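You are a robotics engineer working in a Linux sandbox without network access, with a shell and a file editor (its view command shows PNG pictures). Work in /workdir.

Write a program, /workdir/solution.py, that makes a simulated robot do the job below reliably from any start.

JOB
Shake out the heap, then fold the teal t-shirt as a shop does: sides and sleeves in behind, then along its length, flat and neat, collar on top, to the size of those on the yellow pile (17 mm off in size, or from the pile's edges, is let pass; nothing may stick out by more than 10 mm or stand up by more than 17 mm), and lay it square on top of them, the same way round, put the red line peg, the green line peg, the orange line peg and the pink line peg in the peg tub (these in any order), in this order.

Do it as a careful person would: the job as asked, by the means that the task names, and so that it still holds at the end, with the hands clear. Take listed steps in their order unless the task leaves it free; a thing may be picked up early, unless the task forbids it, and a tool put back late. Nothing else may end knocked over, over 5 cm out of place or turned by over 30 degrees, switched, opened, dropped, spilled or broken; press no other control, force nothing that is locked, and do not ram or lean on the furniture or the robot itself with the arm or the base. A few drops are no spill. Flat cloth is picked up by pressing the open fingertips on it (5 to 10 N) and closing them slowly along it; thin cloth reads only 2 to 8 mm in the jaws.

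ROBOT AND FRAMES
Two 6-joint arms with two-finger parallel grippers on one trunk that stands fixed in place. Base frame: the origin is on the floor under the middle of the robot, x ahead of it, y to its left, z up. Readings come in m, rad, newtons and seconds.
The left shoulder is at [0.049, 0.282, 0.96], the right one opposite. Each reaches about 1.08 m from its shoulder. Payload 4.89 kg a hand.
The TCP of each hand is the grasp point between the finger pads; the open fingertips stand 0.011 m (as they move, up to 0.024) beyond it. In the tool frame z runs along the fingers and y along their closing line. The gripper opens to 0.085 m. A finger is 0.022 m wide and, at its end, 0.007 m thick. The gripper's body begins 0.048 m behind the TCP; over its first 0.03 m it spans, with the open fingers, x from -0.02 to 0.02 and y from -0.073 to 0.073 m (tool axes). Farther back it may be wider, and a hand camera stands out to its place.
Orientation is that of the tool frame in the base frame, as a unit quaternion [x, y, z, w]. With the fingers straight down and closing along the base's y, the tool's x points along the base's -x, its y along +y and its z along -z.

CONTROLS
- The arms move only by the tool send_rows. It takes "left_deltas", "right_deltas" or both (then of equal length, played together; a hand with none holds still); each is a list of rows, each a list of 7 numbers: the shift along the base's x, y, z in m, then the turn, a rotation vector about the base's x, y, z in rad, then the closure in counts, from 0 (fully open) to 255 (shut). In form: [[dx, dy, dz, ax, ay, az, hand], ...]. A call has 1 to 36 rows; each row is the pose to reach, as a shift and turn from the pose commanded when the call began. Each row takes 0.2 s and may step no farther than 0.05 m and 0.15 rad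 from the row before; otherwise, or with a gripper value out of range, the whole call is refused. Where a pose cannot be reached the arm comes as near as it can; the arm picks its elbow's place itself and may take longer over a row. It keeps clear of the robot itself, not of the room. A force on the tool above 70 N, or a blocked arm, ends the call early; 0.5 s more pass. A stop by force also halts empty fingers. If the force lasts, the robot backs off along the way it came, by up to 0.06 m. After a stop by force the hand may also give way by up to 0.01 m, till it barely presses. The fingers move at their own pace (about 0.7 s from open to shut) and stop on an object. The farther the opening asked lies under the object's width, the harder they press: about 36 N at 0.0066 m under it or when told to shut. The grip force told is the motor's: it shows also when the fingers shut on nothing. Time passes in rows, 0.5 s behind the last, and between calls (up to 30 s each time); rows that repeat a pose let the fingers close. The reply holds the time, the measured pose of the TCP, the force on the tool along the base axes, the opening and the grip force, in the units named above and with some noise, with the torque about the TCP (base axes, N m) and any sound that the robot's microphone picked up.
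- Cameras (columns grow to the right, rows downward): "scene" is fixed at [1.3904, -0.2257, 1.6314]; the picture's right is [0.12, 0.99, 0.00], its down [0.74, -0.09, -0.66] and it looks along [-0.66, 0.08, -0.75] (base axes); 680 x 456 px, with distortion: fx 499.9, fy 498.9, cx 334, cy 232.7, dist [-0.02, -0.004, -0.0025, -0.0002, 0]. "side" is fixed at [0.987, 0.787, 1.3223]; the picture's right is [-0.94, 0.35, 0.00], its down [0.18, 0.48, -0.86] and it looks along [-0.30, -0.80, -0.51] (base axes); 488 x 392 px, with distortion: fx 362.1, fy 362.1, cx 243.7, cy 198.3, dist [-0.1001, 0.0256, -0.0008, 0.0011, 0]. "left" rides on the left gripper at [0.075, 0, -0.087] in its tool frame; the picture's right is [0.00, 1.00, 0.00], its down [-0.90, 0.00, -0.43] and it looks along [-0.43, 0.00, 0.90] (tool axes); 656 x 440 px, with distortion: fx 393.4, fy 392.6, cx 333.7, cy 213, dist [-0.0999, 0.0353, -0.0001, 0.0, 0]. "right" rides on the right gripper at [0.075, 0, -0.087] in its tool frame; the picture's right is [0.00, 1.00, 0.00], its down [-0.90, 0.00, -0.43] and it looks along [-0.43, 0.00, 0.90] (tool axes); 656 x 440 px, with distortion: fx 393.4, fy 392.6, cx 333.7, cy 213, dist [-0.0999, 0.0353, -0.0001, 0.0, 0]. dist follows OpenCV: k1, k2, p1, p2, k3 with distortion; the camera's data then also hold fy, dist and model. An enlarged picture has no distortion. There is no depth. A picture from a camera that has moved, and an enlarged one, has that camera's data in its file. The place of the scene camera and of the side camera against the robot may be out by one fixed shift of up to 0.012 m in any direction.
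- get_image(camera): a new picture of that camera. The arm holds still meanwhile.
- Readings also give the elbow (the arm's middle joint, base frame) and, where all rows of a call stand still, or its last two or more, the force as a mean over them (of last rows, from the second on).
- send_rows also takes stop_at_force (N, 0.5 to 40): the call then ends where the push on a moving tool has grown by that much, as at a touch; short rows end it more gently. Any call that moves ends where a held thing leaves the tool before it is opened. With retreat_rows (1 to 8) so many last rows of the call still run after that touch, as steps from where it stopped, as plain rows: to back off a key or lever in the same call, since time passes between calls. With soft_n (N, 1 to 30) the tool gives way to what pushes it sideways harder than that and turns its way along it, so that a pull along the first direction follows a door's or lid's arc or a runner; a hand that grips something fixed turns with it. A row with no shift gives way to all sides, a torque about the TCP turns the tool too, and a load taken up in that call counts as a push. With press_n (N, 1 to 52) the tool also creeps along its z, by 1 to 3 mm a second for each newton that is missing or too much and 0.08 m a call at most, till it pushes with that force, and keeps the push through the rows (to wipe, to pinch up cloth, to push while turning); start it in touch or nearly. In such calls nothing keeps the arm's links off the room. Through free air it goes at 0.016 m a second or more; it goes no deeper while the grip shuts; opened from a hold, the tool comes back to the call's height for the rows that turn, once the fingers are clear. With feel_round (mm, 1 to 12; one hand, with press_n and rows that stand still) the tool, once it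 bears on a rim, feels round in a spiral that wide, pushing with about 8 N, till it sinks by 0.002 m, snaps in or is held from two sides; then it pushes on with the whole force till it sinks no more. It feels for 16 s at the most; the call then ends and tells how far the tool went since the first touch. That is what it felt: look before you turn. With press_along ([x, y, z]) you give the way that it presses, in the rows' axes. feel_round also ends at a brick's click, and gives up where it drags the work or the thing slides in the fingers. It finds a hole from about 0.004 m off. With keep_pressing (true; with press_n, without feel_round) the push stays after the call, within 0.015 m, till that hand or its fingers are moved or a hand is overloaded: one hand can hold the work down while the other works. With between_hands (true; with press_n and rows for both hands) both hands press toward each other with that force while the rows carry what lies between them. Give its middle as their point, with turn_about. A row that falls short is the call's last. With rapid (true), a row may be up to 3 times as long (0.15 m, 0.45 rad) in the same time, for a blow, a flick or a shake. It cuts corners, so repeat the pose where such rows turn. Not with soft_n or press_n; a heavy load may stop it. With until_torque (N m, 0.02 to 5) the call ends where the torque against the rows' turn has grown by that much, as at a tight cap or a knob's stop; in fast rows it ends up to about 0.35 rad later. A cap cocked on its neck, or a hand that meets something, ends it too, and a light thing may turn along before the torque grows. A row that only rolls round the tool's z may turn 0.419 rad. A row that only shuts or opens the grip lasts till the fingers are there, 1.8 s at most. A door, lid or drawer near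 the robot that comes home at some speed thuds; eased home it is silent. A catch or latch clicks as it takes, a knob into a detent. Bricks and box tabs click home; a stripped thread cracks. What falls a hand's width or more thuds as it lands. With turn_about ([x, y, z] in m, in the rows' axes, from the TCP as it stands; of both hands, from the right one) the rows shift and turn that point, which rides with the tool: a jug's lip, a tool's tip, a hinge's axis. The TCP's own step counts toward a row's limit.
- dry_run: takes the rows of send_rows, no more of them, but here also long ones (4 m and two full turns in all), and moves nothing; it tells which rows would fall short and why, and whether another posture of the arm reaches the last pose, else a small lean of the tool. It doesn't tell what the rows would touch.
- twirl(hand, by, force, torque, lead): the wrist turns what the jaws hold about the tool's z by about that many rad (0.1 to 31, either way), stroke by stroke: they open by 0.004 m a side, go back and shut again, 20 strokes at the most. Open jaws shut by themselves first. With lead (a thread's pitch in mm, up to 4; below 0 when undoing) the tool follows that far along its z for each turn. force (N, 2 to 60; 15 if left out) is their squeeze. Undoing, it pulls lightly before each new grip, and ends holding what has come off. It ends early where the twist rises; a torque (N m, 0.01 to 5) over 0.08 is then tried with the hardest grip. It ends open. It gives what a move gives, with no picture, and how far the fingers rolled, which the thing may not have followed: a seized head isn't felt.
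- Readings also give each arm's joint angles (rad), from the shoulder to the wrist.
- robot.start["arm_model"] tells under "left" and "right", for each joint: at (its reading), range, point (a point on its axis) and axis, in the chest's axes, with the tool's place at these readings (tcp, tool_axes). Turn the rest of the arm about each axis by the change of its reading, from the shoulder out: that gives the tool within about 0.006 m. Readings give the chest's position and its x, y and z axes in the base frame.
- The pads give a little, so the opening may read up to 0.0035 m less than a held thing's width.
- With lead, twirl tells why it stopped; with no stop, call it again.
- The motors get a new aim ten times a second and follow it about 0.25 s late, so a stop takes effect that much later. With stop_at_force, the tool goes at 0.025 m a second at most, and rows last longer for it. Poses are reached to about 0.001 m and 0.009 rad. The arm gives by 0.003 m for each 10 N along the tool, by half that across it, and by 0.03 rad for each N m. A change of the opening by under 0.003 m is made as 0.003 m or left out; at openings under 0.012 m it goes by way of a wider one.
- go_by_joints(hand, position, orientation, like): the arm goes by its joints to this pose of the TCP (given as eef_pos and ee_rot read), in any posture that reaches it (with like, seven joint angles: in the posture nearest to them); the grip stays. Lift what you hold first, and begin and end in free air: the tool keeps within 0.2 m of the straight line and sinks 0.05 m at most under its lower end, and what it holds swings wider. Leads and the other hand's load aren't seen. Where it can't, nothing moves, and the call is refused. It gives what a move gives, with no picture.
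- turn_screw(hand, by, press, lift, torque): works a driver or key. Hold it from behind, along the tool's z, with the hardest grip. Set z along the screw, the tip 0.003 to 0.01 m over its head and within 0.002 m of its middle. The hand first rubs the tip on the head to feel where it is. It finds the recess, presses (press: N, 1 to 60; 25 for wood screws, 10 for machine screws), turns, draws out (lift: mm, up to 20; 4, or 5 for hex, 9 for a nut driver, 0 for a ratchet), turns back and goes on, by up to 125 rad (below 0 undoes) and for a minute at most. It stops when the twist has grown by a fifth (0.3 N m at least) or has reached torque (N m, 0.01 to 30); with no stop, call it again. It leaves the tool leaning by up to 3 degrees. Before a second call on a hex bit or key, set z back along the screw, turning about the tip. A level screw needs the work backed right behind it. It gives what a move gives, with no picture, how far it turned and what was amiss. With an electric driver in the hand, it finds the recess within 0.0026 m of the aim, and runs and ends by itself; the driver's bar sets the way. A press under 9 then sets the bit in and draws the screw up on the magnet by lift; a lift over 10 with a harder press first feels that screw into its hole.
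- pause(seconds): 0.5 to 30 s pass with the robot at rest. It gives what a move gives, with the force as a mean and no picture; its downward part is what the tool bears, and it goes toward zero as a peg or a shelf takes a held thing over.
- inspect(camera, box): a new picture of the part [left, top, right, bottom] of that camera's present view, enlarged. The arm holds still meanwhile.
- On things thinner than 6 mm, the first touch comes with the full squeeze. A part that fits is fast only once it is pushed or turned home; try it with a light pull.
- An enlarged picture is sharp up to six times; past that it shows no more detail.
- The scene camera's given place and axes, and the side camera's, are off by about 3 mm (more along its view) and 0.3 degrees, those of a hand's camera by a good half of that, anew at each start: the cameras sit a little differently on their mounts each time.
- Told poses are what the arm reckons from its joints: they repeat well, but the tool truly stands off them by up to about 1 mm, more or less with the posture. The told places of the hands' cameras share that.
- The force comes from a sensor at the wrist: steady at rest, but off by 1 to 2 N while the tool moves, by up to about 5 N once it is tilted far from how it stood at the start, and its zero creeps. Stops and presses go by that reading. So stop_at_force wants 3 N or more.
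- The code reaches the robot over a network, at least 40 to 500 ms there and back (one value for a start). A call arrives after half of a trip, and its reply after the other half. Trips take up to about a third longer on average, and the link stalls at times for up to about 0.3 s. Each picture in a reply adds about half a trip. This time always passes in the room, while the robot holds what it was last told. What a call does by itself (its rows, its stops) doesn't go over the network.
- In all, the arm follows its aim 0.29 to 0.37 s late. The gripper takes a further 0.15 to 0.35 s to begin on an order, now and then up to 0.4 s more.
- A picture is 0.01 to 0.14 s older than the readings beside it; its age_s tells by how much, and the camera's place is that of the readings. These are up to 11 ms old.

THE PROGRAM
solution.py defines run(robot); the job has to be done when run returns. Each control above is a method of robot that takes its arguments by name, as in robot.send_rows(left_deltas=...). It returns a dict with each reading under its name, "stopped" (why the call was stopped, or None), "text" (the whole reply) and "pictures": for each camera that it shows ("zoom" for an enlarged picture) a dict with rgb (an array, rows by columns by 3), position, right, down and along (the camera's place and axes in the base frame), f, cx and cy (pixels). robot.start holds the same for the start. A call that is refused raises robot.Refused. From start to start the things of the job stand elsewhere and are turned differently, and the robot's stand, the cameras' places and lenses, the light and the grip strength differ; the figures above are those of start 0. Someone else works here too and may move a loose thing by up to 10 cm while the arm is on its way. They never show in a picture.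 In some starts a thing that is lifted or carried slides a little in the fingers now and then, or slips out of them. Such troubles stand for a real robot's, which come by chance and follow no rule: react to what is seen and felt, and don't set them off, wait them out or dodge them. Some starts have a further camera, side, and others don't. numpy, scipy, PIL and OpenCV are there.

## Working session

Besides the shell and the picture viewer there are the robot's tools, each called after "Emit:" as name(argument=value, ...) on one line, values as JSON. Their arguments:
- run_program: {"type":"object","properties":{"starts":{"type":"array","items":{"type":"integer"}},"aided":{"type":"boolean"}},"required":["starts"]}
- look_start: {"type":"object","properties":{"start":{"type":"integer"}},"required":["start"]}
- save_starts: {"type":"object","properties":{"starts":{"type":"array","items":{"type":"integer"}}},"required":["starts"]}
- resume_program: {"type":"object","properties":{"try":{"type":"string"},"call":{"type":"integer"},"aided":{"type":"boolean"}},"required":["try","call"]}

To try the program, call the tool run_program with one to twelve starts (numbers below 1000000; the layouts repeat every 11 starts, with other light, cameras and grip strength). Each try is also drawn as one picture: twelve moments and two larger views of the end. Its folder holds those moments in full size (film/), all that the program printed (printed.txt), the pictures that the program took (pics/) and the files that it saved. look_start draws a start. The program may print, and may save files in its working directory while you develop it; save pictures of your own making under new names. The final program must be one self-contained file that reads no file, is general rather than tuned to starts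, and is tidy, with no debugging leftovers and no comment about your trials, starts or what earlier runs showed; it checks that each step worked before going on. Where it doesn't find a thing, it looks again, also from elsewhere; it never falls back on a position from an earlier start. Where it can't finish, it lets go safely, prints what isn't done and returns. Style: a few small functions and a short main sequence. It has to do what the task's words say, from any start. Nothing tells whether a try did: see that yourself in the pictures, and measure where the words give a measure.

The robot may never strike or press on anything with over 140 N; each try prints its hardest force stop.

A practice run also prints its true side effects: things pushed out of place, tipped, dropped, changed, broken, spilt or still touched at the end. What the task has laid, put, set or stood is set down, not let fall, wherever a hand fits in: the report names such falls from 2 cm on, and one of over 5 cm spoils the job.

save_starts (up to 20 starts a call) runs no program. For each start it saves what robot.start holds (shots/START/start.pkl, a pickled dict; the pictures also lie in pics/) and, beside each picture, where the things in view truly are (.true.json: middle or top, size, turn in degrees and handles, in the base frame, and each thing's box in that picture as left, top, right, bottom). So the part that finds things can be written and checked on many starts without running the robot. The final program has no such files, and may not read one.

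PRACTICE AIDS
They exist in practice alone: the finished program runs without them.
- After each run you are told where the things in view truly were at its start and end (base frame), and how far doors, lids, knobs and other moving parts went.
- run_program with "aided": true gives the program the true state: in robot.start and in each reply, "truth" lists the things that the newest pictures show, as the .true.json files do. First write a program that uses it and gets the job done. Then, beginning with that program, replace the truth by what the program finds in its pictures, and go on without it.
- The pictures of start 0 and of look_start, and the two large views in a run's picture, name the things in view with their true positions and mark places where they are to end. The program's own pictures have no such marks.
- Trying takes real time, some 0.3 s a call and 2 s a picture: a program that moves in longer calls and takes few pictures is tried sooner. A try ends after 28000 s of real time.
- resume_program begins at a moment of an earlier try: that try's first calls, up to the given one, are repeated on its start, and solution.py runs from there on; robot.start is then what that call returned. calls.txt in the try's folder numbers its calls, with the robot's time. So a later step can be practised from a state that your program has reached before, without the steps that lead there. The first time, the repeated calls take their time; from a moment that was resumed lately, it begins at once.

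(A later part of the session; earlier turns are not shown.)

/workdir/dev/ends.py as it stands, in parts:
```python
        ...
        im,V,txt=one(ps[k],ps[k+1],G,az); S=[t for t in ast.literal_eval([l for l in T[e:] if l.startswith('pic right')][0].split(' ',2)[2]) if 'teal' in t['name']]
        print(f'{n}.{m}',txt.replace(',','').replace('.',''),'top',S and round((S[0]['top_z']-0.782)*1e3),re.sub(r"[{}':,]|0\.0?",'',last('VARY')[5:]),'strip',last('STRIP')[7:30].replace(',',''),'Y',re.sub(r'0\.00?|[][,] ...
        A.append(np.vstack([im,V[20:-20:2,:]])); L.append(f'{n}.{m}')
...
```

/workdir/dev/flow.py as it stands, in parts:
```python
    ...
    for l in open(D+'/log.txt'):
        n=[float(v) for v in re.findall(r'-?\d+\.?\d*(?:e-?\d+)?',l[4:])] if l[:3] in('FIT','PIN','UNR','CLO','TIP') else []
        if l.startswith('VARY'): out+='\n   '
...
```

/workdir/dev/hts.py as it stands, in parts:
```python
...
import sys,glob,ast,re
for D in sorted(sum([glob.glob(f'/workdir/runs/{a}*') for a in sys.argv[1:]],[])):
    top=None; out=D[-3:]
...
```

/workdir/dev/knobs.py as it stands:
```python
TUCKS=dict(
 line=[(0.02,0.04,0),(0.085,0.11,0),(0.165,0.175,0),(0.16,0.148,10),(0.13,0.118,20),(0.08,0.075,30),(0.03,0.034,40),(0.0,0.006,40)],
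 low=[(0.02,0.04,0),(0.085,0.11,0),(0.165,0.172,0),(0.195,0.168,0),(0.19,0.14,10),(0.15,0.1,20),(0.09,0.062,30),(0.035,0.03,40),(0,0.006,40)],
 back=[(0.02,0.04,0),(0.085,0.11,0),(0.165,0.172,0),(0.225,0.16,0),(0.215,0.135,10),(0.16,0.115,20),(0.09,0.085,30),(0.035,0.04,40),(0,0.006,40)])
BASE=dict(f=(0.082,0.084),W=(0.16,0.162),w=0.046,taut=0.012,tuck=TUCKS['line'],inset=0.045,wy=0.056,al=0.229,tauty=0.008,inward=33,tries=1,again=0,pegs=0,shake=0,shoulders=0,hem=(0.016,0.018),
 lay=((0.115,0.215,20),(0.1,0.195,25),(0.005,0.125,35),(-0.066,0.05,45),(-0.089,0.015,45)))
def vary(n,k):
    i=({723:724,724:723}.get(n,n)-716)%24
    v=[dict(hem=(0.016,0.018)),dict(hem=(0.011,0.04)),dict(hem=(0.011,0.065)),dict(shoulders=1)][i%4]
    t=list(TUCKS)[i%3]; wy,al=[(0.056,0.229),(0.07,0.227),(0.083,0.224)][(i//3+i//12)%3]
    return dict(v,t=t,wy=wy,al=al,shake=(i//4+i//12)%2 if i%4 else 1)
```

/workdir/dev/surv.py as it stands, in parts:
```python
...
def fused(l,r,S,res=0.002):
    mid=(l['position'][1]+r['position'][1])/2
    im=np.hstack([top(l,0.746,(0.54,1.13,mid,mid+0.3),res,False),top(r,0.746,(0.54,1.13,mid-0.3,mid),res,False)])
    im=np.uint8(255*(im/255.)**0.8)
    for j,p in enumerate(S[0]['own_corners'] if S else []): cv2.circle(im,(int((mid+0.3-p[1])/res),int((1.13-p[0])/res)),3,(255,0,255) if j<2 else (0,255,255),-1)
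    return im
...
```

Emit:
run_program(starts=[728,729,730,731,732,733,734,735,736,737,738,739], aided=true)

```text
start 728: the program ran to its end; ended at 193 s after 100 calls; force stops 0; side effects: none; picture: runs/019_start728/film.png
truly, at the start (base frame, m): teal t-shirt middle [1.022, -0.39, 0.772], its own corners (two of the hem, then the upper outer ends) [[1.033, -0.468, 0.741], [1.019, -0.397, 0.741], [1.117, -0.333, 0.741], [0.95, -0.45, 0.741]], the middle of its top edge [1.039, -0.304, 0.745], 20% lying open; red line peg middle [0.822, 0.401, 0.756], turned 86.0 degrees; tub top [0.937, 0.379, 0.752], turned -92.0 degrees; green line peg middle [0.758, 0.207, 0.748], turned 7.0 degrees; orange line peg middle [0.647, 0.364, 0.748], turned 156.0 degrees; pink line peg middle [0.759, 0.345, 0.756], turned -17.0 degrees; folded yellow t-shirt middle [0.72, -0.287, 0.771], turned -102.0 degrees; folded yellow t-shirt middle [0.724, -0.293, 0.75], turned -105.0 degrees
truly, at the end (base frame, m): teal t-shirt middle [0.708, -0.282, 0.797], its own corners (two of the hem, then the upper outer ends) [[0.789, -0.295, 0.79], [0.766, -0.388, 0.794], [0.769, -0.258, 0.791], [0.744, -0.34, 0.793]], the middle of its top edge [0.809, -0.296, 0.783], 26% lying open; red line peg middle [0.822, 0.401, 0.756], turned 86.0 degrees; tub top [0.937, 0.379, 0.752], turned -92.0 degrees; green line peg middle [0.601, 0.514, 0.748], turned 94.0 degrees; orange line peg middle [0.647, 0.364, 0.748], turned 156.0 degrees; pink line peg middle [0.759, 0.345, 0.756], turned -17.0 degrees; folded yellow t-shirt middle [0.72, -0.287, 0.771], turned -102.0 degrees; folded yellow t-shirt middle [0.724, -0.293, 0.75], turned -105.0 degrees

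start 729: the program ran to its end; ended at 9 s after 9 calls; force stops 0; side effects: none; picture: runs/019_start729/film.png
truly, at the start (base frame, m): teal t-shirt middle [0.959, -0.361, 0.772], its own corners (two of the hem, then the upper outer ends) [[0.984, -0.437, 0.741], [0.957, -0.369, 0.741], [1.042, -0.289, 0.741], [0.899, -0.434, 0.741]], the middle of its top edge [0.96, -0.275, 0.745], 20% lying open; red line peg middle [0.793, 0.418, 0.756], turned -10.0 degrees; tub top [0.908, 0.378, 0.752], turned -90.0 degrees; green line peg middle [0.798, 0.191, 0.748], turned 156.0 degrees; orange line peg middle [0.734, 0.474, 0.753], turned 23.0 degrees; pink line peg middle [0.722, 0.289, 0.754], turned -2.0 degrees; folded yellow t-shirt middle [0.726, -0.279, 0.771], turned -103.0 degrees; folded yellow t-shirt middle [0.731, -0.286, 0.75], turned -106.0 degrees; cream laundry board middle [0.833, 0.378, 0.744], turned -90.0 degrees
truly, at the end (base frame, m): teal t-shirt middle [0.959, -0.361, 0.772], its own corners (two of the hem, then the upper outer ends) [[0.984, -0.437, 0.741], [0.957, -0.369, 0.741], [1.042, -0.289, 0.741], [0.899, -0.434, 0.741]], the middle of its top edge [0.96, -0.275, 0.745], 20% lying open; red line peg middle [0.793, 0.418, 0.756], turned -10.0 degrees; tub top [0.908, 0.378, 0.752], turned -90.0 degrees; green line peg middle [0.798, 0.191, 0.748], turned 156.0 degrees; orange line peg middle [0.734, 0.474, 0.753], turned 23.0 degrees; pink line peg middle [0.722, 0.289, 0.754], turned -2.0 degrees; folded yellow t-shirt middle [0.726, -0.279, 0.771], turned -103.0 degrees; folded yellow t-shirt middle [0.731, -0.286, 0.75], turned -106.0 degrees
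FAIL Trouble('nothing yellow is to be seen')

start 730: the program ran to its end; ended at 190 s after 98 calls; force stops 0; side effects: none; picture: runs/019_start730/film.png
truly, at the start (base frame, m): teal t-shirt middle [0.982, -0.281, 0.772], its own corners (two of the hem, then the upper outer ends) [[1.006, -0.357, 0.741], [0.98, -0.289, 0.741], [1.065, -0.209, 0.741], [0.921, -0.354, 0.741]], the middle of its top edge [0.983, -0.195, 0.745], 20% lying open; red line peg middle [0.779, 0.445, 0.756], turned -127.0 degrees; tub top [0.853, 0.556, 0.75], turned 173.0 degrees; green line peg middle [0.795, 0.302, 0.748], turned 169.0 degrees; orange line peg middle [0.676, 0.499, 0.753], turned 161.0 degrees; pink line peg middle [0.698, 0.407, 0.756], turned 13.0 degrees; folded yellow t-shirt middle [0.7, -0.21, 0.771], turned -86.0 degrees; folded yellow t-shirt middle [0.707, -0.215, 0.75], turned -89.0 degrees
truly, at the end (base frame, m): teal t-shirt middle [0.69, -0.203, 0.797], its own corners (two of the hem, then the upper outer ends) [[0.779, -0.138, 0.786], [0.779, -0.273, 0.795], [0.722, -0.189, 0.791], [0.761, -0.23, 0.798]], the middle of its top edge [0.805, -0.203, 0.783], 28% lying open; red line peg middle [0.779, 0.445, 0.756], turned -127.0 degrees; tub top [0.853, 0.556, 0.75], turned 173.0 degrees; green line peg middle [0.598, 0.574, 0.748], turned 88.0 degrees; orange line peg middle [0.676, 0.499, 0.753], turned 161.0 degrees; pink line peg middle [0.698, 0.407, 0.756], turned 13.0 degrees; folded yellow t-shirt middle [0.7, -0.21, 0.771], turned -86.0 degrees; folded yellow t-shirt middle [0.707, -0.215, 0.75], turned -89.0 degrees

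start 731: the program ran to its end; ended at 264 s after 114 calls; force stops 0; side effects: none; picture: runs/019_start731/film.png
truly, at the start (base frame, m): teal t-shirt middle [0.988, -0.285, 0.772], its own corners (two of the hem, then the upper outer ends) [[0.991, -0.364, 0.741], [0.984, -0.292, 0.741], [1.087, -0.237, 0.741], [0.91, -0.339, 0.741]], the middle of its top edge [1.011, -0.201, 0.745], 21% lying open; red line peg middle [0.743, 0.583, 0.748], turned 4.0 degrees; tub top [0.862, 0.557, 0.75], turned -92.0 degrees; green line peg middle [0.79, 0.41, 0.756], turned 10.0 degrees; orange line peg middle [0.693, 0.575, 0.748], turned -176.0 degrees; pink line peg middle [0.707, 0.431, 0.756], turned -145.0 degrees; folded yellow t-shirt middle [0.699, -0.179, 0.771], turned -96.0 degrees; folded yellow t-shirt middle [0.704, -0.186, 0.75], turned -99.0 degrees; cream laundry board middle [0.83, 0.45, 0.744], turned -90.0 degrees; peg tub middle [0.862, 0.559, 0.768], turned -92.0 degrees
truly, at the end (base frame, m): teal t-shirt middle [0.696, -0.173, 0.794], its own corners (two of the hem, then the upper outer ends) [[0.798, -0.122, 0.791], [0.788, -0.236, 0.786], [0.76, -0.158, 0.791], [0.773, -0.168, 0.788]], the middle of its top edge [0.81, -0.187, 0.783], 29% lying open; red line peg middle [0.743, 0.583, 0.748], turned 4.0 degrees; tub top [0.862, 0.558, 0.75], turned -91.0 degrees; green line peg middle [0.597, 0.499, 0.748], turned 93.0 degrees; orange line peg middle [0.693, 0.575, 0.748], turned -176.0 degrees; pink line peg middle [0.707, 0.431, 0.756], turned -145.0 degrees; folded yellow t-shirt middle [0.698, -0.18, 0.771], turned -96.0 degrees; folded yellow t-shirt middle [0.704, -0.186, 0.75], turned -99.0 degrees

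start 732: the program ran to its end; ended at 164 s after 85 calls; force stops 0; side effects: none; picture: runs/019_start732/film.png
truly, at the start (base frame, m): teal t-shirt middle [0.965, -0.367, 0.772], its own corners (two of the hem, then the upper outer ends) [[0.995, -0.441, 0.741], [0.964, -0.375, 0.741], [1.043, -0.289, 0.741], [0.91, -0.444, 0.741]], the middle of its top edge [0.96, -0.281, 0.745], 20% lying open; red line peg middle [0.857, 0.489, 0.748], turned 74.0 degrees; tub top [0.905, 0.35, 0.752], turned -90.0 degrees; green line peg middle [0.807, 0.325, 0.756], turned 175.0 degrees; orange line peg middle [0.743, 0.479, 0.748], turned 9.0 degrees; pink line peg middle [0.707, 0.3, 0.756], turned 1.0 degrees; folded yellow t-shirt middle [0.706, -0.416, 0.771], turned -82.0 degrees; folded yellow t-shirt middle [0.713, -0.421, 0.75], turned -85.0 degrees; cream laundry board middle [0.83, 0.35, 0.744], turned -90.0 degrees
truly, at the end (base frame, m): teal t-shirt middle [0.704, -0.412, 0.795], its own corners (two of the hem, then the upper outer ends) [[0.776, -0.378, 0.787], [0.814, -0.477, 0.782], [0.748, -0.357, 0.798], [0.748, -0.434, 0.804]], the middle of its top edge [0.815, -0.391, 0.783], 28% lying open; red line peg middle [0.857, 0.489, 0.748], turned 74.0 degrees; tub top [0.905, 0.35, 0.752], turned -90.0 degrees; green line peg middle [0.807, 0.325, 0.756], turned 175.0 degrees; orange line peg middle [0.743, 0.479, 0.748], turned 9.0 degrees; pink line peg middle [0.707, 0.3, 0.756], turned 1.0 degrees; folded yellow t-shirt middle [0.706, -0.416, 0.771], turned -82.0 degrees; folded yellow t-shirt middle [0.713, -0.421, 0.75], turned -85.0 degrees

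start 733: the program ran to its end; ended at 211 s after 100 calls; force stops 0; side effects: none; picture: runs/019_start733/film.png
truly, at the start (base frame, m): teal t-shirt middle [1.012, -0.407, 0.772], its own corners (two of the hem, then the upper outer ends) [[1.028, -0.485, 0.741], [1.01, -0.415, 0.741], [1.103, -0.344, 0.741], [0.944, -0.473, 0.741]], the middle of its top edge [1.023, -0.321, 0.745], 21% lying open; red line peg middle [0.814, 0.381, 0.756], turned -156.0 degrees; tub top [0.93, 0.379, 0.752], turned -91.0 degrees; green line peg middle [0.763, 0.222, 0.748], turned -127.0 degrees; orange line peg middle [0.643, 0.384, 0.748], turned -91.0 degrees; pink line peg middle [0.753, 0.342, 0.756], turned -16.0 degrees; folded yellow t-shirt middle [0.72, -0.38, 0.771], turned -84.0 degrees; folded yellow t-shirt middle [0.726, -0.384, 0.75], turned -86.0 degrees; cream laundry board middle [0.855, 0.38, 0.744], turned -91.0 degrees
truly, at the end (base frame, m): teal t-shirt middle [0.712, -0.377, 0.797], its own corners (two of the hem, then the upper outer ends) [[0.786, -0.338, 0.787], [0.792, -0.468, 0.787], [0.744, -0.365, 0.793], [0.773, -0.41, 0.802]], the middle of its top edge [0.824, -0.361, 0.783], 29% lying open; red line peg middle [0.814, 0.381, 0.756], turned -156.0 degrees; tub top [0.93, 0.379, 0.752], turned -91.0 degrees; green line peg middle [0.739, 0.447, 0.756], turned -87.0 degrees; orange line peg middle [0.643, 0.384, 0.748], turned -91.0 degrees; pink line peg middle [0.753, 0.342, 0.756], turned -16.0 degrees; folded yellow t-shirt middle [0.72, -0.38, 0.771], turned -84.0 degrees; folded yellow t-shirt middle [0.726, -0.384, 0.75], turned -86.0 degrees

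start 734: the program ran to its end; ended at 70 s after 37 calls; force stops 0; side effects: none; picture: runs/019_start734/film.png
truly, at the start (base frame, m): teal t-shirt middle [0.993, -0.476, 0.772], its own corners (two of the hem, then the upper outer ends) [[0.992, -0.556, 0.741], [0.989, -0.483, 0.741], [1.095, -0.434, 0.741], [0.912, -0.526, 0.741]], the middle of its top edge [1.021, -0.394, 0.745], 20% lying open; red line peg middle [0.746, 0.395, 0.753], turned 61.0 degrees; tub top [0.905, 0.3, 0.752], turned -90.0 degrees; green line peg middle [0.765, 0.127, 0.748], turned -71.0 degrees; orange line peg middle [0.652, 0.326, 0.748], turned -8.0 degrees; pink line peg middle [0.717, 0.278, 0.756], turned -116.0 degrees; folded yellow t-shirt middle [0.702, -0.345, 0.771], turned -86.0 degrees; folded yellow t-shirt middle [0.709, -0.35, 0.75], turned -88.0 degrees; cream laundry board middle [0.83, 0.3, 0.744], turned -90.0 degrees
truly, at the end (base frame, m): teal t-shirt middle [0.782, 0.081, 0.772], its own corners (two of the hem, then the upper outer ends) [[0.736, 0.002, 0.745], [0.806, 0.066, 0.741], [0.781, 0.013, 0.741], [0.794, 0.092, 0.825]], the middle of its top edge [0.685, 0.058, 0.768], 18% lying open; red line peg middle [0.746, 0.395, 0.753], turned 61.0 degrees; tub top [0.905, 0.3, 0.752], turned -90.0 degrees; green line peg middle [0.601, 0.43, 0.748], turned -89.0 degrees; orange line peg middle [0.652, 0.326, 0.748], turned -8.0 degrees; pink line peg middle [0.717, 0.278, 0.756], turned -116.0 degrees
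Folding: stopped in row 24 (right hand): the held thing left the tool; the commanded pose is now the measured one

start 735: the program ran to its end; ended at 225 s after 111 calls; force stops 0; side effects: none; picture: runs/019_start735/film.png
truly, at the start (base frame, m): teal t-shirt middle [0.951, -0.343, 0.772], its own corners (two of the hem, then the upper outer ends) [[0.97, -0.42, 0.741], [0.949, -0.35, 0.741], [1.04, -0.277, 0.741], [0.885, -0.41, 0.741]], the middle of its top edge [0.959, -0.256, 0.745], 21% lying open; red line peg middle [0.829, 0.361, 0.756], turned 171.0 degrees; tub top [0.93, 0.37, 0.752], turned -85.0 degrees; green line peg middle [0.773, 0.189, 0.748], turned -137.0 degrees; orange line peg middle [0.794, 0.439, 0.756], turned 175.0 degrees; pink line peg middle [0.717, 0.322, 0.756], turned -51.0 degrees; cream laundry board middle [0.855, 0.363, 0.744], turned -85.0 degrees; folded yellow t-shirt middle [0.717, -0.303, 0.771], turned -65.0 degrees; folded yellow t-shirt middle [0.725, -0.306, 0.75], turned -68.0 degrees; peg tub middle [0.93, 0.37, 0.77], turned -85.0 degrees
truly, at the end (base frame, m): teal t-shirt middle [0.71, -0.304, 0.796], its own corners (two of the hem, then the upper outer ends) [[0.778, -0.231, 0.793], [0.814, -0.317, 0.801], [0.743, -0.259, 0.804], [0.77, -0.33, 0.803]], the middle of its top edge [0.81, -0.254, 0.785], 27% lying open; red line peg middle [0.829, 0.361, 0.756], turned 171.0 degrees; tub top [0.93, 0.37, 0.752], turned -85.0 degrees; green line peg middle [0.603, 0.505, 0.748], turned -94.0 degrees; orange line peg middle [0.794, 0.439, 0.756], turned 175.0 degrees; pink line peg middle [0.717, 0.322, 0.756], turned -51.0 degrees; folded yellow t-shirt middle [0.717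, -0.303, 0.771], turned -65.0 degrees; folded yellow t-shirt middle [0.725, -0.306, 0.75], turned -68.0 degrees

start 736: the program ran to its end; ended at 208 s after 99 calls; force stops 0; side effects: none; picture: runs/019_start736/film.png
truly, at the start (base frame, m): teal t-shirt middle [0.968, -0.463, 0.772], its own corners (two of the hem, then the upper outer ends) [[0.984, -0.541, 0.741], [0.966, -0.471, 0.741], [1.059, -0.4, 0.741], [0.9, -0.529, 0.741]], the middle of its top edge [0.979, -0.377, 0.745], 21% lying open; red line peg middle [0.79, 0.29, 0.756], turned -10.0 degrees; tub top [0.905, 0.25, 0.752], turned -90.0 degrees; green line peg middle [0.804, 0.104, 0.748], turned 61.0 degrees; orange line peg middle [0.705, 0.343, 0.753], turned 54.0 degrees; pink line peg middle [0.687, 0.195, 0.756], turned -58.0 degrees; folded yellow t-shirt middle [0.691, -0.411, 0.771], turned -89.0 degrees; folded yellow t-shirt middle [0.697, -0.417, 0.75], turned -91.0 degrees; cream laundry board middle [0.83, 0.25, 0.744], turned -90.0 degrees
truly, at the end (base frame, m): teal t-shirt middle [0.683, -0.414, 0.795], its own corners (two of the hem, then the upper outer ends) [[0.771, -0.397, 0.786], [0.772, -0.514, 0.77], [0.727, -0.418, 0.788], [0.718, -0.439, 0.799]], the middle of its top edge [0.792, -0.396, 0.784], 29% lying open; red line peg middle [0.79, 0.29, 0.756], turned -10.0 degrees; tub top [0.905, 0.25, 0.752], turned -90.0 degrees; green line peg middle [0.599, 0.27, 0.748], turned 89.0 degrees; orange line peg middle [0.705, 0.343, 0.753], turned 54.0 degrees; pink line peg middle [0.687, 0.195, 0.756], turned -58.0 degrees; folded yellow t-shirt middle [0.69, -0.412, 0.771], turned -88.0 degrees; folded yellow t-shirt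 middle [0.697, -0.417, 0.75], turned -91.0 degrees

start 737: the program ran to its end; ended at 198 s after 92 calls; force stops 0; side effects: none; picture: runs/019_start737/film.png
truly, at the start (base frame, m): teal t-shirt middle [0.958, -0.439, 0.772], its own corners (two of the hem, then the upper outer ends) [[0.941, -0.516, 0.741], [0.953, -0.444, 0.741], [1.066, -0.417, 0.741], [0.87, -0.471, 0.741]], the middle of its top edge [1.002, -0.364, 0.745], 21% lying open; red line peg middle [0.74, 0.374, 0.748], turned 36.0 degrees; tub top [0.905, 0.25, 0.752], turned -90.0 degrees; green line peg middle [0.788, 0.231, 0.756], turned -141.0 degrees; orange line peg middle [0.669, 0.309, 0.753], turned 90.0 degrees; pink line peg middle [0.728, 0.21, 0.756], turned -15.0 degrees; cream laundry board middle [0.83, 0.25, 0.744], turned -90.0 degrees; folded yellow t-shirt middle [0.718, -0.517, 0.771], turned -95.0 degrees; folded yellow t-shirt middle [0.724, -0.523, 0.75], turned -97.0 degrees; peg tub middle [0.905, 0.25, 0.77], turned -90.0 degrees
truly, at the end (base frame, m): teal t-shirt middle [0.697, -0.511, 0.796], its own corners (two of the hem, then the upper outer ends) [[0.781, -0.515, 0.785], [0.789, -0.588, 0.785], [0.737, -0.486, 0.804], [0.723, -0.557, 0.807]], the middle of its top edge [0.804, -0.512, 0.79], 26% lying open; red line peg middle [0.74, 0.374, 0.748], turned 36.0 degrees; tub top [0.905, 0.25, 0.752], turned -90.0 degrees; green line peg middle [0.788, 0.231, 0.756], turned -141.0 degrees; orange line peg middle [0.669, 0.309, 0.753], turned 90.0 degrees; pink line peg middle [0.728, 0.21, 0.756], turned -15.0 degrees; folded yellow t-shirt middle [0.708, -0.511, 0.771], turned -97.0 degrees; folded yellow t-shirt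 middle [0.715, -0.509, 0.75], turned -97.0 degrees

start 738: the program ran to its end; ended at 183 s after 99 calls; force stops 0; side effects: none; picture: runs/019_start738/film.png
truly, at the start (base frame, m): teal t-shirt middle [1.018, -0.317, 0.772], its own corners (two of the hem, then the upper outer ends) [[1.038, -0.394, 0.741], [1.016, -0.324, 0.741], [1.105, -0.249, 0.741], [0.954, -0.386, 0.741]], the middle of its top edge [1.024, -0.23, 0.745], 20% lying open; red line peg middle [0.79, 0.49, 0.756], turned -10.0 degrees; tub top [0.905, 0.45, 0.752], turned -90.0 degrees; green line peg middle [0.744, 0.275, 0.748], turned 145.0 degrees; orange line peg middle [0.727, 0.538, 0.754], turned 42.0 degrees; pink line peg middle [0.728, 0.41, 0.756], turned -15.0 degrees; folded yellow t-shirt middle [0.746, -0.199, 0.771], turned -87.0 degrees; folded yellow t-shirt middle [0.752, -0.204, 0.75], turned -89.0 degrees; cream laundry board middle [0.83, 0.45, 0.744], turned -90.0 degrees; peg tub middle [0.905, 0.45, 0.77], turned -90.0 degrees
truly, at the end (base frame, m): teal t-shirt middle [0.728, -0.194, 0.801], its own corners (two of the hem, then the upper outer ends) [[0.825, -0.171, 0.785], [0.822, -0.222, 0.784], [0.727, -0.124, 0.793], [0.78, -0.238, 0.807]], the middle of its top edge [0.843, -0.18, 0.784], 24% lying open; red line peg middle [0.79, 0.49, 0.756], turned -10.0 degrees; tub top [0.905, 0.45, 0.752], turned -90.0 degrees; green line peg middle [0.598, 0.464, 0.748], turned 92.0 degrees; orange line peg middle [0.727, 0.538, 0.754], turned 42.0 degrees; pink line peg middle [0.728, 0.41, 0.756], turned -15.0 degrees; folded yellow t-shirt middle [0.746, -0.199, 0.771], turned -87.0 degrees; folded yellow t-shirt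 middle [0.752, -0.204, 0.75], turned -89.0 degrees

start 739: the program ran to its end; ended at 233 s after 124 calls; force stops 0; side effects: none; picture: runs/019_start739/film.png
truly, at the start (base frame, m): teal t-shirt middle [1.022, -0.39, 0.772], its own corners (two of the hem, then the upper outer ends) [[1.033, -0.468, 0.741], [1.019, -0.397, 0.741], [1.117, -0.333, 0.741], [0.95, -0.45, 0.741]], the middle of its top edge [1.039, -0.304, 0.745], 20% lying open; red line peg middle [0.822, 0.401, 0.756], turned 86.0 degrees; tub top [0.937, 0.379, 0.752], turned -92.0 degrees; green line peg middle [0.758, 0.207, 0.748], turned 7.0 degrees; orange line peg middle [0.647, 0.364, 0.748], turned 156.0 degrees; pink line peg middle [0.759, 0.345, 0.756], turned -17.0 degrees; folded yellow t-shirt middle [0.72, -0.287, 0.771], turned -102.0 degrees; folded yellow t-shirt middle [0.724, -0.293, 0.75], turned -105.0 degrees
truly, at the end (base frame, m): teal t-shirt middle [0.71, -0.28, 0.798], its own corners (two of the hem, then the upper outer ends) [[0.79, -0.287, 0.785], [0.773, -0.342, 0.803], [0.751, -0.289, 0.799], [0.765, -0.325, 0.79]], the middle of its top edge [0.82, -0.293, 0.783], 27% lying open; red line peg middle [0.822, 0.401, 0.756], turned 86.0 degrees; tub top [0.937, 0.379, 0.752], turned -92.0 degrees; green line peg middle [0.601, 0.513, 0.748], turned 88.0 degrees; orange line peg middle [0.647, 0.364, 0.748], turned 156.0 degrees; pink line peg middle [0.752, 0.513, 0.748], turned -88.0 degrees; folded yellow t-shirt middle [0.72, -0.287, 0.771], turned -102.0 degrees; folded yellow t-shirt middle [0.724, -0.293, 0.75], turned -105.0 degrees
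```

```bash
cd /workdir; cp dev/knobs.py dev/knobs_018.py; stat -c '%y %n' runs/018_start716/log.txt runs/018_start716/solution.py runs/019_start728/log.txt runs/019_start728/solution.py; sed -i "s/last('PINCH 0 0.005')\[14:\]))/last('PINCH 0 0.005')[14:]))/" dev/ends.py; rm v/a.png; python3 dev/ends.py 018 019 | sed 's/strip.*Y/Y/'
```

```text
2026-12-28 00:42:17.730785504 +0000 runs/018_start716/log.txt
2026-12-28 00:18:35.679556413 +0000 runs/018_start716/solution.py
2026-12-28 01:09:09.382844409 +0000 runs/019_start728/log.txt
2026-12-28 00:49:00.799153588 +0000 runs/019_start728/solution.py
716.0 209x226 far-8 near+4 left+12 right+8 w[169 178 202 197] h[26 32 36] top 37 hem (16 18) t line wy 56 al 229 shake 1 Y 65 6
717.0 193x224 far-9 near+4 left-15 right+19 w[156 163 174 174] h[32 42 47] top 50 hem (11 4) t low wy 56 al 229 shake 0 Y 39 68
718.0 217x226 far-4 near+1 left+11 right+18 w[178 193 212 208] h[23 29 33] top 37 hem (11 65) t back wy 56 al 229 shake 0 Y 72 67
719.0 209x222 far-3 near-4 left+12 right+8 w[158 181 205 187] h[27 33 35] top 40 shoulders 1 t line wy 7 al 227 shake 0 Y 88 76
720.0 176x226 far-4 near+1 left-12 right-0 w[152 158 163 166] h[35 45 47] top 47 hem (16 18) t low wy 7 al 227 shake 1 Y 59 7
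721.0 208x226 far-3 near-1 left+2 right+16 w[170 182 203 199] h[26 35 38] top 41 hem (11 4) t back wy 7 al 227 shake 1 Y 71 67
722.0 176x222 far-4 near-3 left-5 right-8 w[151 158 175 167] h[27 36 38] top 44 hem (11 65) t line wy 83 al 224 shake 1 Y 81 81
723.0 193x229 far-6 near+7 left+11 right-6 w[169 185 193 182] h[29 41 44] top 49 hem (16 18) t back wy 83 al 224 shake 1 Y 228 75
724.0 190x226 far-2 near-2 left-5 right+6 w[151 166 179 190] h[29 33 38] top 38 shoulders 1 t low wy 83 al 224 shake 1 Y 8 92
725.0 196x226 far-4 near+1 left-17 right+24 w[155 169 188 192] h[30 39 41] top 42 hem (11 4) t line wy 56 al 229 shake 0 Y 64 64
726.0 185x223 far-6 near+1 left-9 right+4 w[156 163 179 176] h[27 35 38] top 41 hem (11 65) t low wy 56 al 229 shake 0 Y 181 53
727.0 202x221 far-11 near+3 left+17 right-4 w[168 178 191 185] h[24 30 35] top 39 shoulders 1 t back wy 56 al 229 shake 0 Y 76 65
728.0 193x233 far+1 near+3 left-4 right+8 w[158 166 184 178] h[27 35 39] top 44 hem (16 18) t line wy 83 al 224 shake 1 Y 78 78
730.0 211x223 far-1 near-5 left+14 right+8 w[163 185 208 187] h[27 35 36] top 40 hem (11 65) t back wy 83 al 224 shake 0 Y 161 92
731.0 212x228 far+1 near-2 left+18 right+6 w[168 178 210 209] h[27 35 41] top 38 shoulders 1 t line wy 56 al 229 shake 0 Y 68 6
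732.0 208x227 far+6 near-8 left+13 right+6 w[158 174 197 208] h[24 27 30] top 34 hem (16 18) t low wy 56 al 229 shake 1 Y 68 72
733.0 205x233 far+6 near-2 left+8 right+8 w[172 184 203 197] h[27 33 35] top 35 hem (11 4) t back wy 56 al 229 shake 1 Y 76 67
735.0 194x224 far-4 near-1 left-0 right+6 w[160 175 190 193] h[26 32 33] top 39 shoulders 1 t low wy 7 al 227 shake 1 Y 67 78
736.0 214x226 far-2 near-2 left+2 right+22 w[176 192 209 211] h[27 33 35] top 34 hem (16 18) t back wy 7 al 227 shake 1 Y 94 68
737.0 190x217 far-8 near-4 left+2 right-2 w[167 173 182 188] h[26 33 35] top 36 hem (11 4) t line wy 83 al 224 shake 0 Y 83 83
738.0 182x224 far-8 near+3 left-4 right-3 w[157 168 175 155] h[32 44 53] top 56 hem (11 65) t low wy 83 al 224 shake 0 Y 84 72
739.0 208x229 far-3 near+3 left+7 right+12 w[167 180 204 190] h[29 36 39] top 41 shoulders 1 t back wy 83 al 224 shake 0 Y 169 79
```

View /workdir/v/a.png

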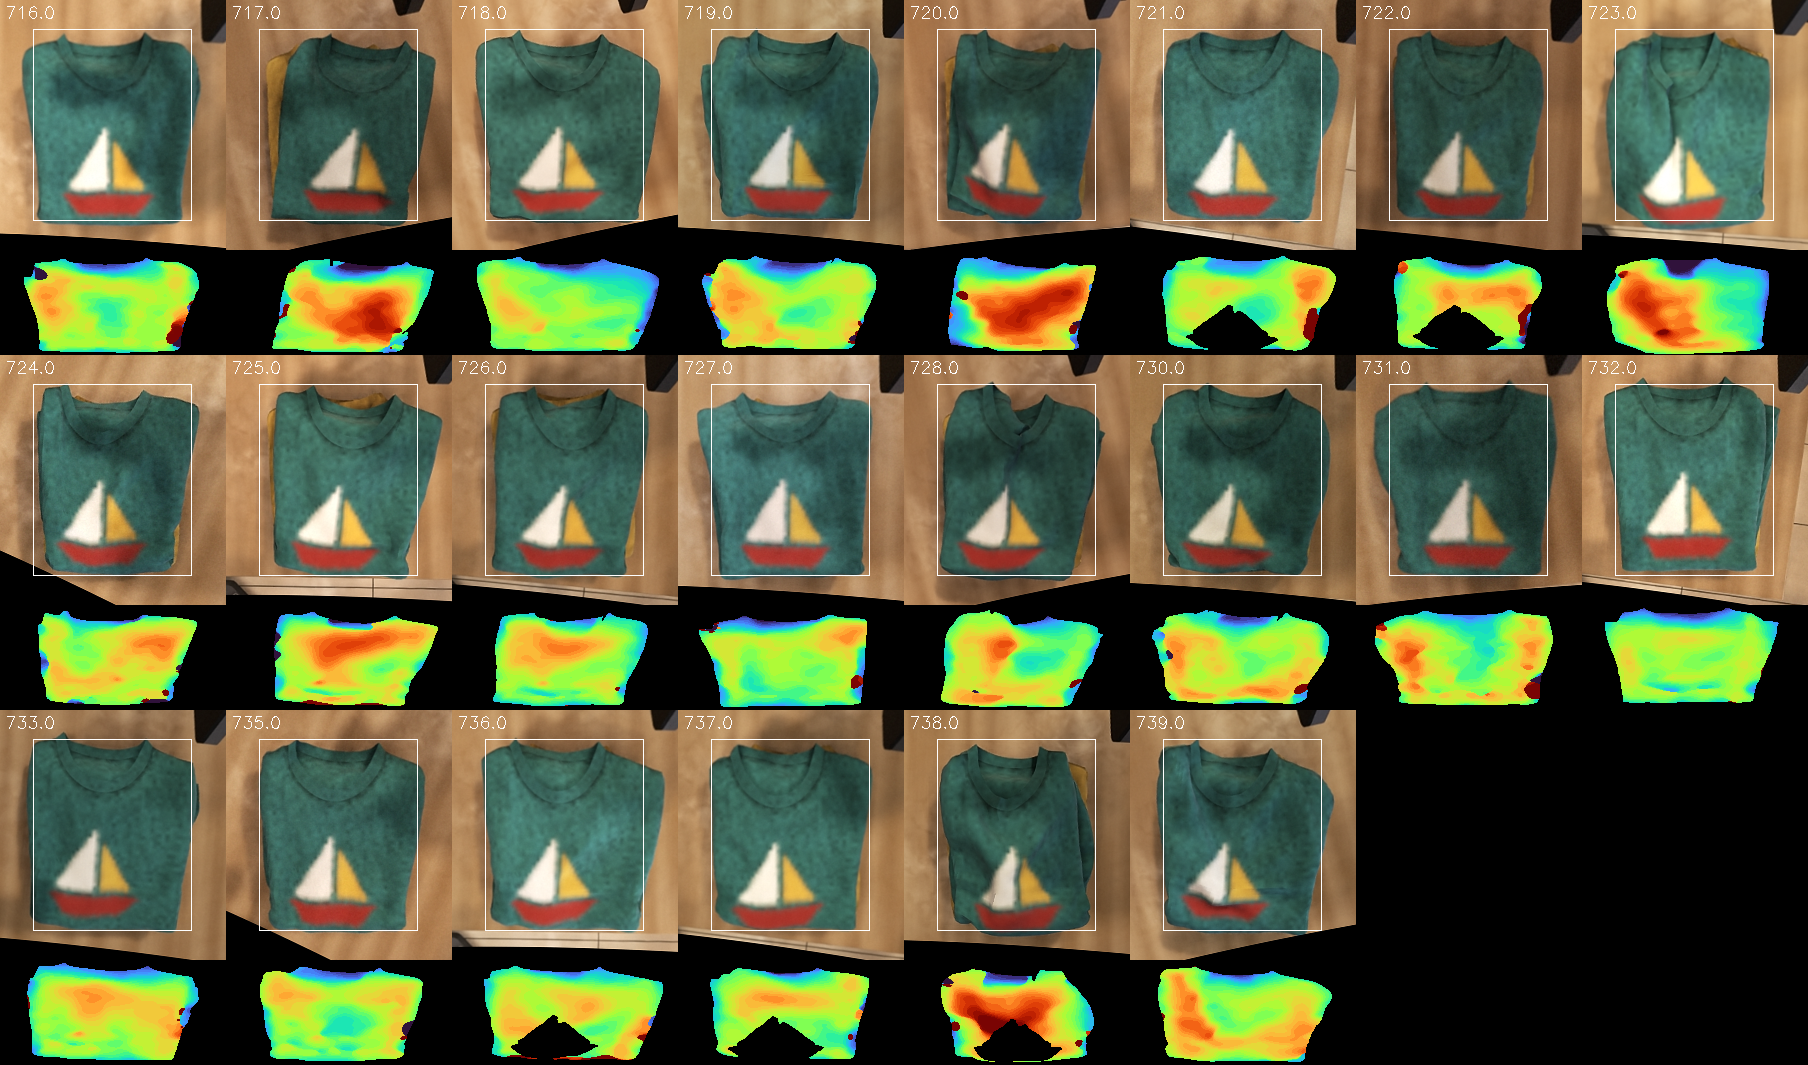

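```bash
cd /workdir; cat > dev/own.py <<'E'
"""true sleeve tips and hem corners in the shirt's frame at each stage: python3 own.py 017"""
import sys,glob,ast,re,numpy as np
def toward(a): return np.array([np.cos(np.radians(a)),np.sin(np.radians(a))])
for D in sorted(sum([glob.glob(f'/workdir/runs/{a}*') for a in sys.argv[1:]],[])):
    S=None; az=None; out=''; V=''
    for l in open(D+'/log.txt'):
        if l.startswith('pic '):
            T=[t for t in ast.literal_eval(l.split(' ',2)[2]) if 'teal' in t['name']]
            if T: S=T[0]
            continue
        n=[float(v) for v in re.findall(r'-?\d+\.?\d*(?:e-?\d+)?',l[4:])]
        def get(az,z0):
            nk=np.array(S['neck'][:2]); O=np.array(S['own_corners']); u=toward(az); v=np.array([u[1],-u[0]])
            return (S['top_z']-z0)*1e3,np.c_[(O[:,:2]-nk)@v,(O[:,:2]-nk)@u]*1e3
        if l.startswith('VARY'): V=re.sub(r"[{}':,()]|0\.0?",'',l[5:-1]); out=''
        elif l.startswith('FIT ') and 'True' in l and n[0]<0.012 and 85<n[5]<130: t,P=get(n[5],0.74); out+=' F%.0f h%.0f,%.0f'%(t,*P[:2,0])
        elif l.startswith('FIT2'): az=n[3]; t,P=get(az,0.74); out+=' | H%.0f s%.0f h%.0f,%.0f'%(t,P[2,0],*P[:2,0])
        elif l.startswith('PINCH') and n[0]>0: out+=' re'
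        elif l.startswith('STRIP'): t,P=get(az,0.74); out+=' | S%.0f s%.0f,%.0f w%d,%d,%d'%(t,*P[2:,0],n[1],n[2],n[4])
        elif l.startswith('PILE'): pa=n[2]
        elif l.startswith('END'): t,P=get(pa+180,0.782); print(D[-3:],V,'::',out,'| E%.0f s%.0f/%.0f,%.0f/%.0f'%(t,*P[2:].ravel()),'%.0f'%n[0])
E
python3 dev/own.py 018 019; grep -vE '^(PLAN|pic)' runs/019_start734/log.txt | tail -22 | cut -c1-210; cat runs/019_start729/log.txt | grep -v '^pic' | cut -c1-200 | head
```

```text
716 hem 16 18 t line wy 56 al 229 shake 1 ::  F27 h150,-137 re | H21 s58 h146,-38 re | S28 s64,-51 w163,166,171 | E37 s20/62,-23/59 209
717 hem 11 4 t low wy 56 al 229 shake 0 ::  F24 h60,-127 | H23 s56 h98,-30 re re | S37 s79,-56 w159,151,156 re | E50 s67/56,-25/83 187
718 hem 11 65 t back wy 56 al 229 shake 0 ::  F36 h170,-94 | H22 s64 h152,-65 | S24 s42,-62 w169,175,169 | E37 s-16/76,-29/57 219
719 shoulders 1 t line wy 7 al 227 shake 0 ::  F21 h142,-134 F33 h139,-143 | H23 s49 h138,-42 | S27 s58,-52 w163,162,166 | E40 s31/78,-32/56 207
720 hem 16 18 t low wy 7 al 227 shake 1 ::  F28 h51,-102 | H27 s65 h131,-54 re | S41 s64,-66 w152,142,151 | E47 s38/66,-63/65 173
721 hem 11 4 t back wy 7 al 227 shake 1 ::  F23 h162,-143 | H22 s57 h149,-29 | S24 s39,-80 w174,172,175 | E41 s-2/55,-53/61 205
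722 hem 11 65 t line wy 83 al 224 shake 1 ::  F28 h154,-131 | H27 s65 h152,-32 | S26 s68,-57 w160,158,161 | E44 s48/68,-52/64 176
723 hem 16 18 t back wy 83 al 224 shake 1 ::  F26 h75,-113 | H43 s49 h122,-18 | S37 s34,-43 w177,179,184 | E49 s6/83,-16/69 193
724 shoulders 1 t low wy 83 al 224 shake 1 ::  F24 h107,-127 F33 h127,-155 | H22 s40 h143,-18 | S27 s57,-65 w153,158,164 | E38 s11/44,-75/74 189
725 hem 11 4 t line wy 56 al 229 shake 0 ::  F36 h65,-118 | H24 s65 h146,-70 | S24 s61,-66 w155,154,162 | E42 s33/42,-39/43 194
726 hem 11 65 t low wy 56 al 229 shake 0 ::  F35 h75,-107 re | H24 s66 h163,-42 re re | S24 s75,-50 w159,152,163 | E41 s46/48,-44/66 184
727 shoulders 1 t back wy 56 al 229 shake 0 ::  F22 h150,-135 F24 h149,-147 | H20 s51 h146,-32 | S23 s45,-77 w160,162,176 | E39 s22/67,-27/45 202
728 hem 16 18 t line wy 83 al 224 shake 1 ::  F31 h39,-99 | H24 s64 h159,-63 | S31 s66,-41 w161,159,171 | E44 s27/48,-58/53 190
730 hem 11 65 t back wy 83 al 224 shake 0 ::  F29 h83,-110 | H23 s46 h150,-59 | S28 s29,-79 w173,169,175 | E40 s16/83,-26/45 208
731 shoulders 1 t line wy 56 al 229 shake 0 ::  F25 h163,-131 F30 h147,-129 | H24 s45 h137,-27 re re | S27 s63,-64 w163,163,174 | E38 s23/53,14/39 213
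732 hem 16 18 t low wy 56 al 229 shake 1 ::  F27 h150,-129 | H23 s68 h149,-28 | S28 s79,-46 w155,155,158 | E34 s42/62,-34/72 206
733 hem 11 4 t back wy 56 al 229 shake 1 ::  F28 h150,-129 | H20 s57 h148,-45 | S23 s37,-79 w167,170,179 | E35 s2/80,-45/55 205
735 shoulders 1 t low wy 7 al 227 shake 1 ::  F25 h142,-117 F33 h144,-142 | H20 s58 h137,-43 | S34 s49,-74 w160,160,175 | E39 s22/63,-54/67 194
736 hem 16 18 t back wy 7 al 227 shake 1 ::  F24 h147,-141 | H23 s47 h143,-44 | S22 s32,-63 w172,172,180 | E34 s-22/65,-43/74 214
737 hem 11 4 t line wy 83 al 224 shake 0 ::  F23 h160,-150 | H22 s39 h145,-40 | S28 s39,-69 w164,167,169 | E36 s15/70,-57/73 190
738 hem 11 65 t low wy 83 al 224 shake 0 ::  F24 h80,-116 | H30 s48 h157,-19 | S41 s72,-49 w163,161,173 | E56 s63/112,-54/66 182
739 shoulders 1 t back wy 83 al 224 shake 0 ::  F29 h86,-130 F38 h150,-145 | H22 s48 h149,-30 | S29 s35,-66 w172,173,172 | E41 s-12/68,-44/46 208
[t=24.4 dt=1.5 real=3.9] L [0.765 0.126 0.833] [18.  0.  0.] w=0.0180 F=[0.4, -0.1, -0.3] R [ 0.63  -0.331  1.196] [0. 0. 0.] w=0.0852 F=[0.1, -0.1, 0.1] stop=None
[t=27.3 dt=2.9 real=5.4] L [0.6   0.431 0.804] [ 0. -0. -0.] w=0.0180 F=[0.7, -0.3, -0.6] R [ 0.63  -0.33   1.196] [0. 0. 0.] w=0.0852 F=[0.5, -0.3, -0.2] stop=None
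[t=31.2 dt=3.9 real=6.2] L [0.6   0.43  0.742] [ 0. -0. -0.] w=0.0180 F=[0.0, -0.4, 1.0] R [ 0.63  -0.33   1.196] [0. 0. 0.] w=0.0852 F=[0.5, 0.0, 0.1] stop=stopped in row 7 (left hand): the force on the tool c
[t=33.1 dt=1.9 real=3.4] L [0.6   0.43  0.743] [ 0. -0. -0.] w=0.0288 F=[0.0, 0.0, -0.2] R [ 0.63  -0.33   1.196] [0. 0. 0.] w=0.0852 F=[0.3, -0.3, 0.4] stop=None
[t=34.6 dt=1.5 real=1.7] L [0.6   0.43  0.833] [ 0. -0. -0.] w=0.0288 F=[0.2, 0.0, -0.8] R [ 0.63  -0.33   1.196] [0. 0. 0.] w=0.0852 F=[0.4, 0.0, -0.1] stop=None
[t=37.9 dt=3.3 real=4.3] L [0.63  0.329 1.196] [-0. -0.  0.] w=0.0852 F=[0.4, 0.2, -0.6] R [ 0.63  -0.33   1.196] [-0.  0. -0.] w=0.0852 F=[0.5, -0.3, -0.6] stop=None
ROOM -0.018441246320438698 -0.00988249264087826 -0.026999999999999136 []
VARY {'hem': (0.011, 0.065), 't': 'line', 'wy': 0.07, 'al': 0.227, 'shake': 1}
[t=41.7 dt=3.8 real=7.9] L [0.63  0.106 1.196] [-0. -0. -0.] w=0.0852 F=[0.3, 0.0, -0.2] R [ 0.629 -0.143  1.196] [ 0. -0. -0.] w=0.0852 F=[0.1, -0.2, -0.3] stop=None
[t=46.4 dt=4.7 real=8.0] L [0.551 0.3   1.15 ] [ 0. -0. -0.] w=0.0852 F=[0.0, -0.5, -0.1] R [ 0.901 -0.524  1.004] [-0.  0. -0.] w=0.0852 F=[0.3, 0.4, -0.4] stop=None
[t=48.5 dt=2.1 real=4.6] L [0.549 0.3   1.15 ] [ 0. -0. -0.] w=0.0852 F=[0.0, 0.0, -0.2] R [ 0.889 -0.477  1.004] [ 0. -0. 11.] w=0.0852 F=[0.6, -0.4, -0.5] stop=None
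FIT [0.0232 0.0161 0.0163] False [ 0.86680176 -0.48263253] -38.055537330992365 -30.171355615795424
TIP [ 0.90793974 -0.52908369] 31.320474884568238 0
[t=51.2 dt=2.7 real=5.6] L [0.55  0.4   1.137] [-0.  0.  0.] w=0.0852 F=[0.2, -0.1, -0.3] R [ 0.889 -0.477  1.004] [ 0. -0. 11.] w=0.0852 F=[1.0, 0.1, -0.5] stop=None
[t=54.3 dt=3.1 real=4.3] L [0.551 0.4   1.137] [-0.  0.  0.] w=0.0852 F=[0.6, 0.4, -0.1] R [ 0.907 -0.529  0.8  ] [-59.  -0.  -0.] w=0.0444 F=[0.7, 0.1, -0.8] stop=None
[t=58.1 dt=3.8 real=29.8] L [0.55  0.4   1.137] [-0.  0.  0.] w=0.0852 F=[0.6, 0.4, -0.1] R [ 0.908 -0.529  0.743] [-59.   0.  -0.] w=0.0444 F=[-0.4, 0.0, 1.7] stop=stopped in row 7 (right hand): the force on t
[t=60.9 dt=2.8 real=31.7] L [0.55  0.4   1.137] [-0.  0.  0.] w=0.0852 F=[0.4, 0.4, -0.1] R [ 0.91  -0.53   0.744] [-59.   0.   0.] w=0.0072 F=[1.9, 1.3, 8.6] stop=None
PINCH 0 0.002 [0.0072]
[t=62.4 dt=1.5 real=20.7] L [0.551 0.4   1.137] [-0.  0.  0.] w=0.0852 F=[0.3, 0.1, -0.2] R [ 0.898 -0.53   0.789] [-59.   0.   0.] w=0.0065 F=[0.4, 0.0, -0.7] stop=None
[t=68.4 dt=6.0 real=85.0] L [0.55  0.4   1.137] [-0.  0.  0.] w=0.0852 F=[0.4, 0.0, -0.4] R [0.76  0.082 1.205] [-0. 11. 22.] w=0.0000 F=[1.0, 0.6, -0.3] stop=stopped in row 24 (right hand): the held thing left
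TROUBLE stopped in row 24 (right hand): the held thing left the tool; the commanded pose is now the measured one
[t=69.7 dt=1.3 real=14.2] L [0.55  0.4   1.123] [-0.  0.  0.] w=0.0852 F=[0.4, 0.5, -0.5] R [0.76  0.082 1.209] [-0. 11. 22.] w=0.0000 F=[0.7, 1.0, -0.2] stop=None
PLAN 53 {'left': '0/0/0 0/0/0', 'right': '0/0/0 0/0/0'}
[t=2.7 dt=2.7 real=4.1] L [0.63  0.33  1.196] [-0.  0. -0.] w=0.0853 F=[-0.4, 0.6, 0.3] R [ 0.63  -0.33   1.196] [ 0.  0. -0.] w=0.0853 F=[0.1, 0.2, -0.1] stop=None
[t=6.0 dt=3.3 real=7.5] L [0.55 0.3  1.15] [0. 0. 0.] w=0.0853 F=[0.0, 0.3, 0.6] R [ 0.725 -0.265  1.036] [ -0.  -0. -11.] w=0.0853 F=[0.3, 0.1, 0.5] stop=None
[t=7.7 dt=1.7 real=3.1] L [0.55 0.3  1.15] [ 0.  0. -0.] w=0.0853 F=[0.6, 0.3, 0.7] R [ 0.755 -0.315  1.036] [  0.   0. -11.] w=0.0853 F=[0.6, 0.2, 0.0] stop=None
Traceback (most recent call last):
  File "/workdir/dev/aid.py", line 25, in guarded
    try: main(robot)
         ~~~~^^^^^^^
  File "solution.py", line 931, in main
    pile = Pile(bot)
```

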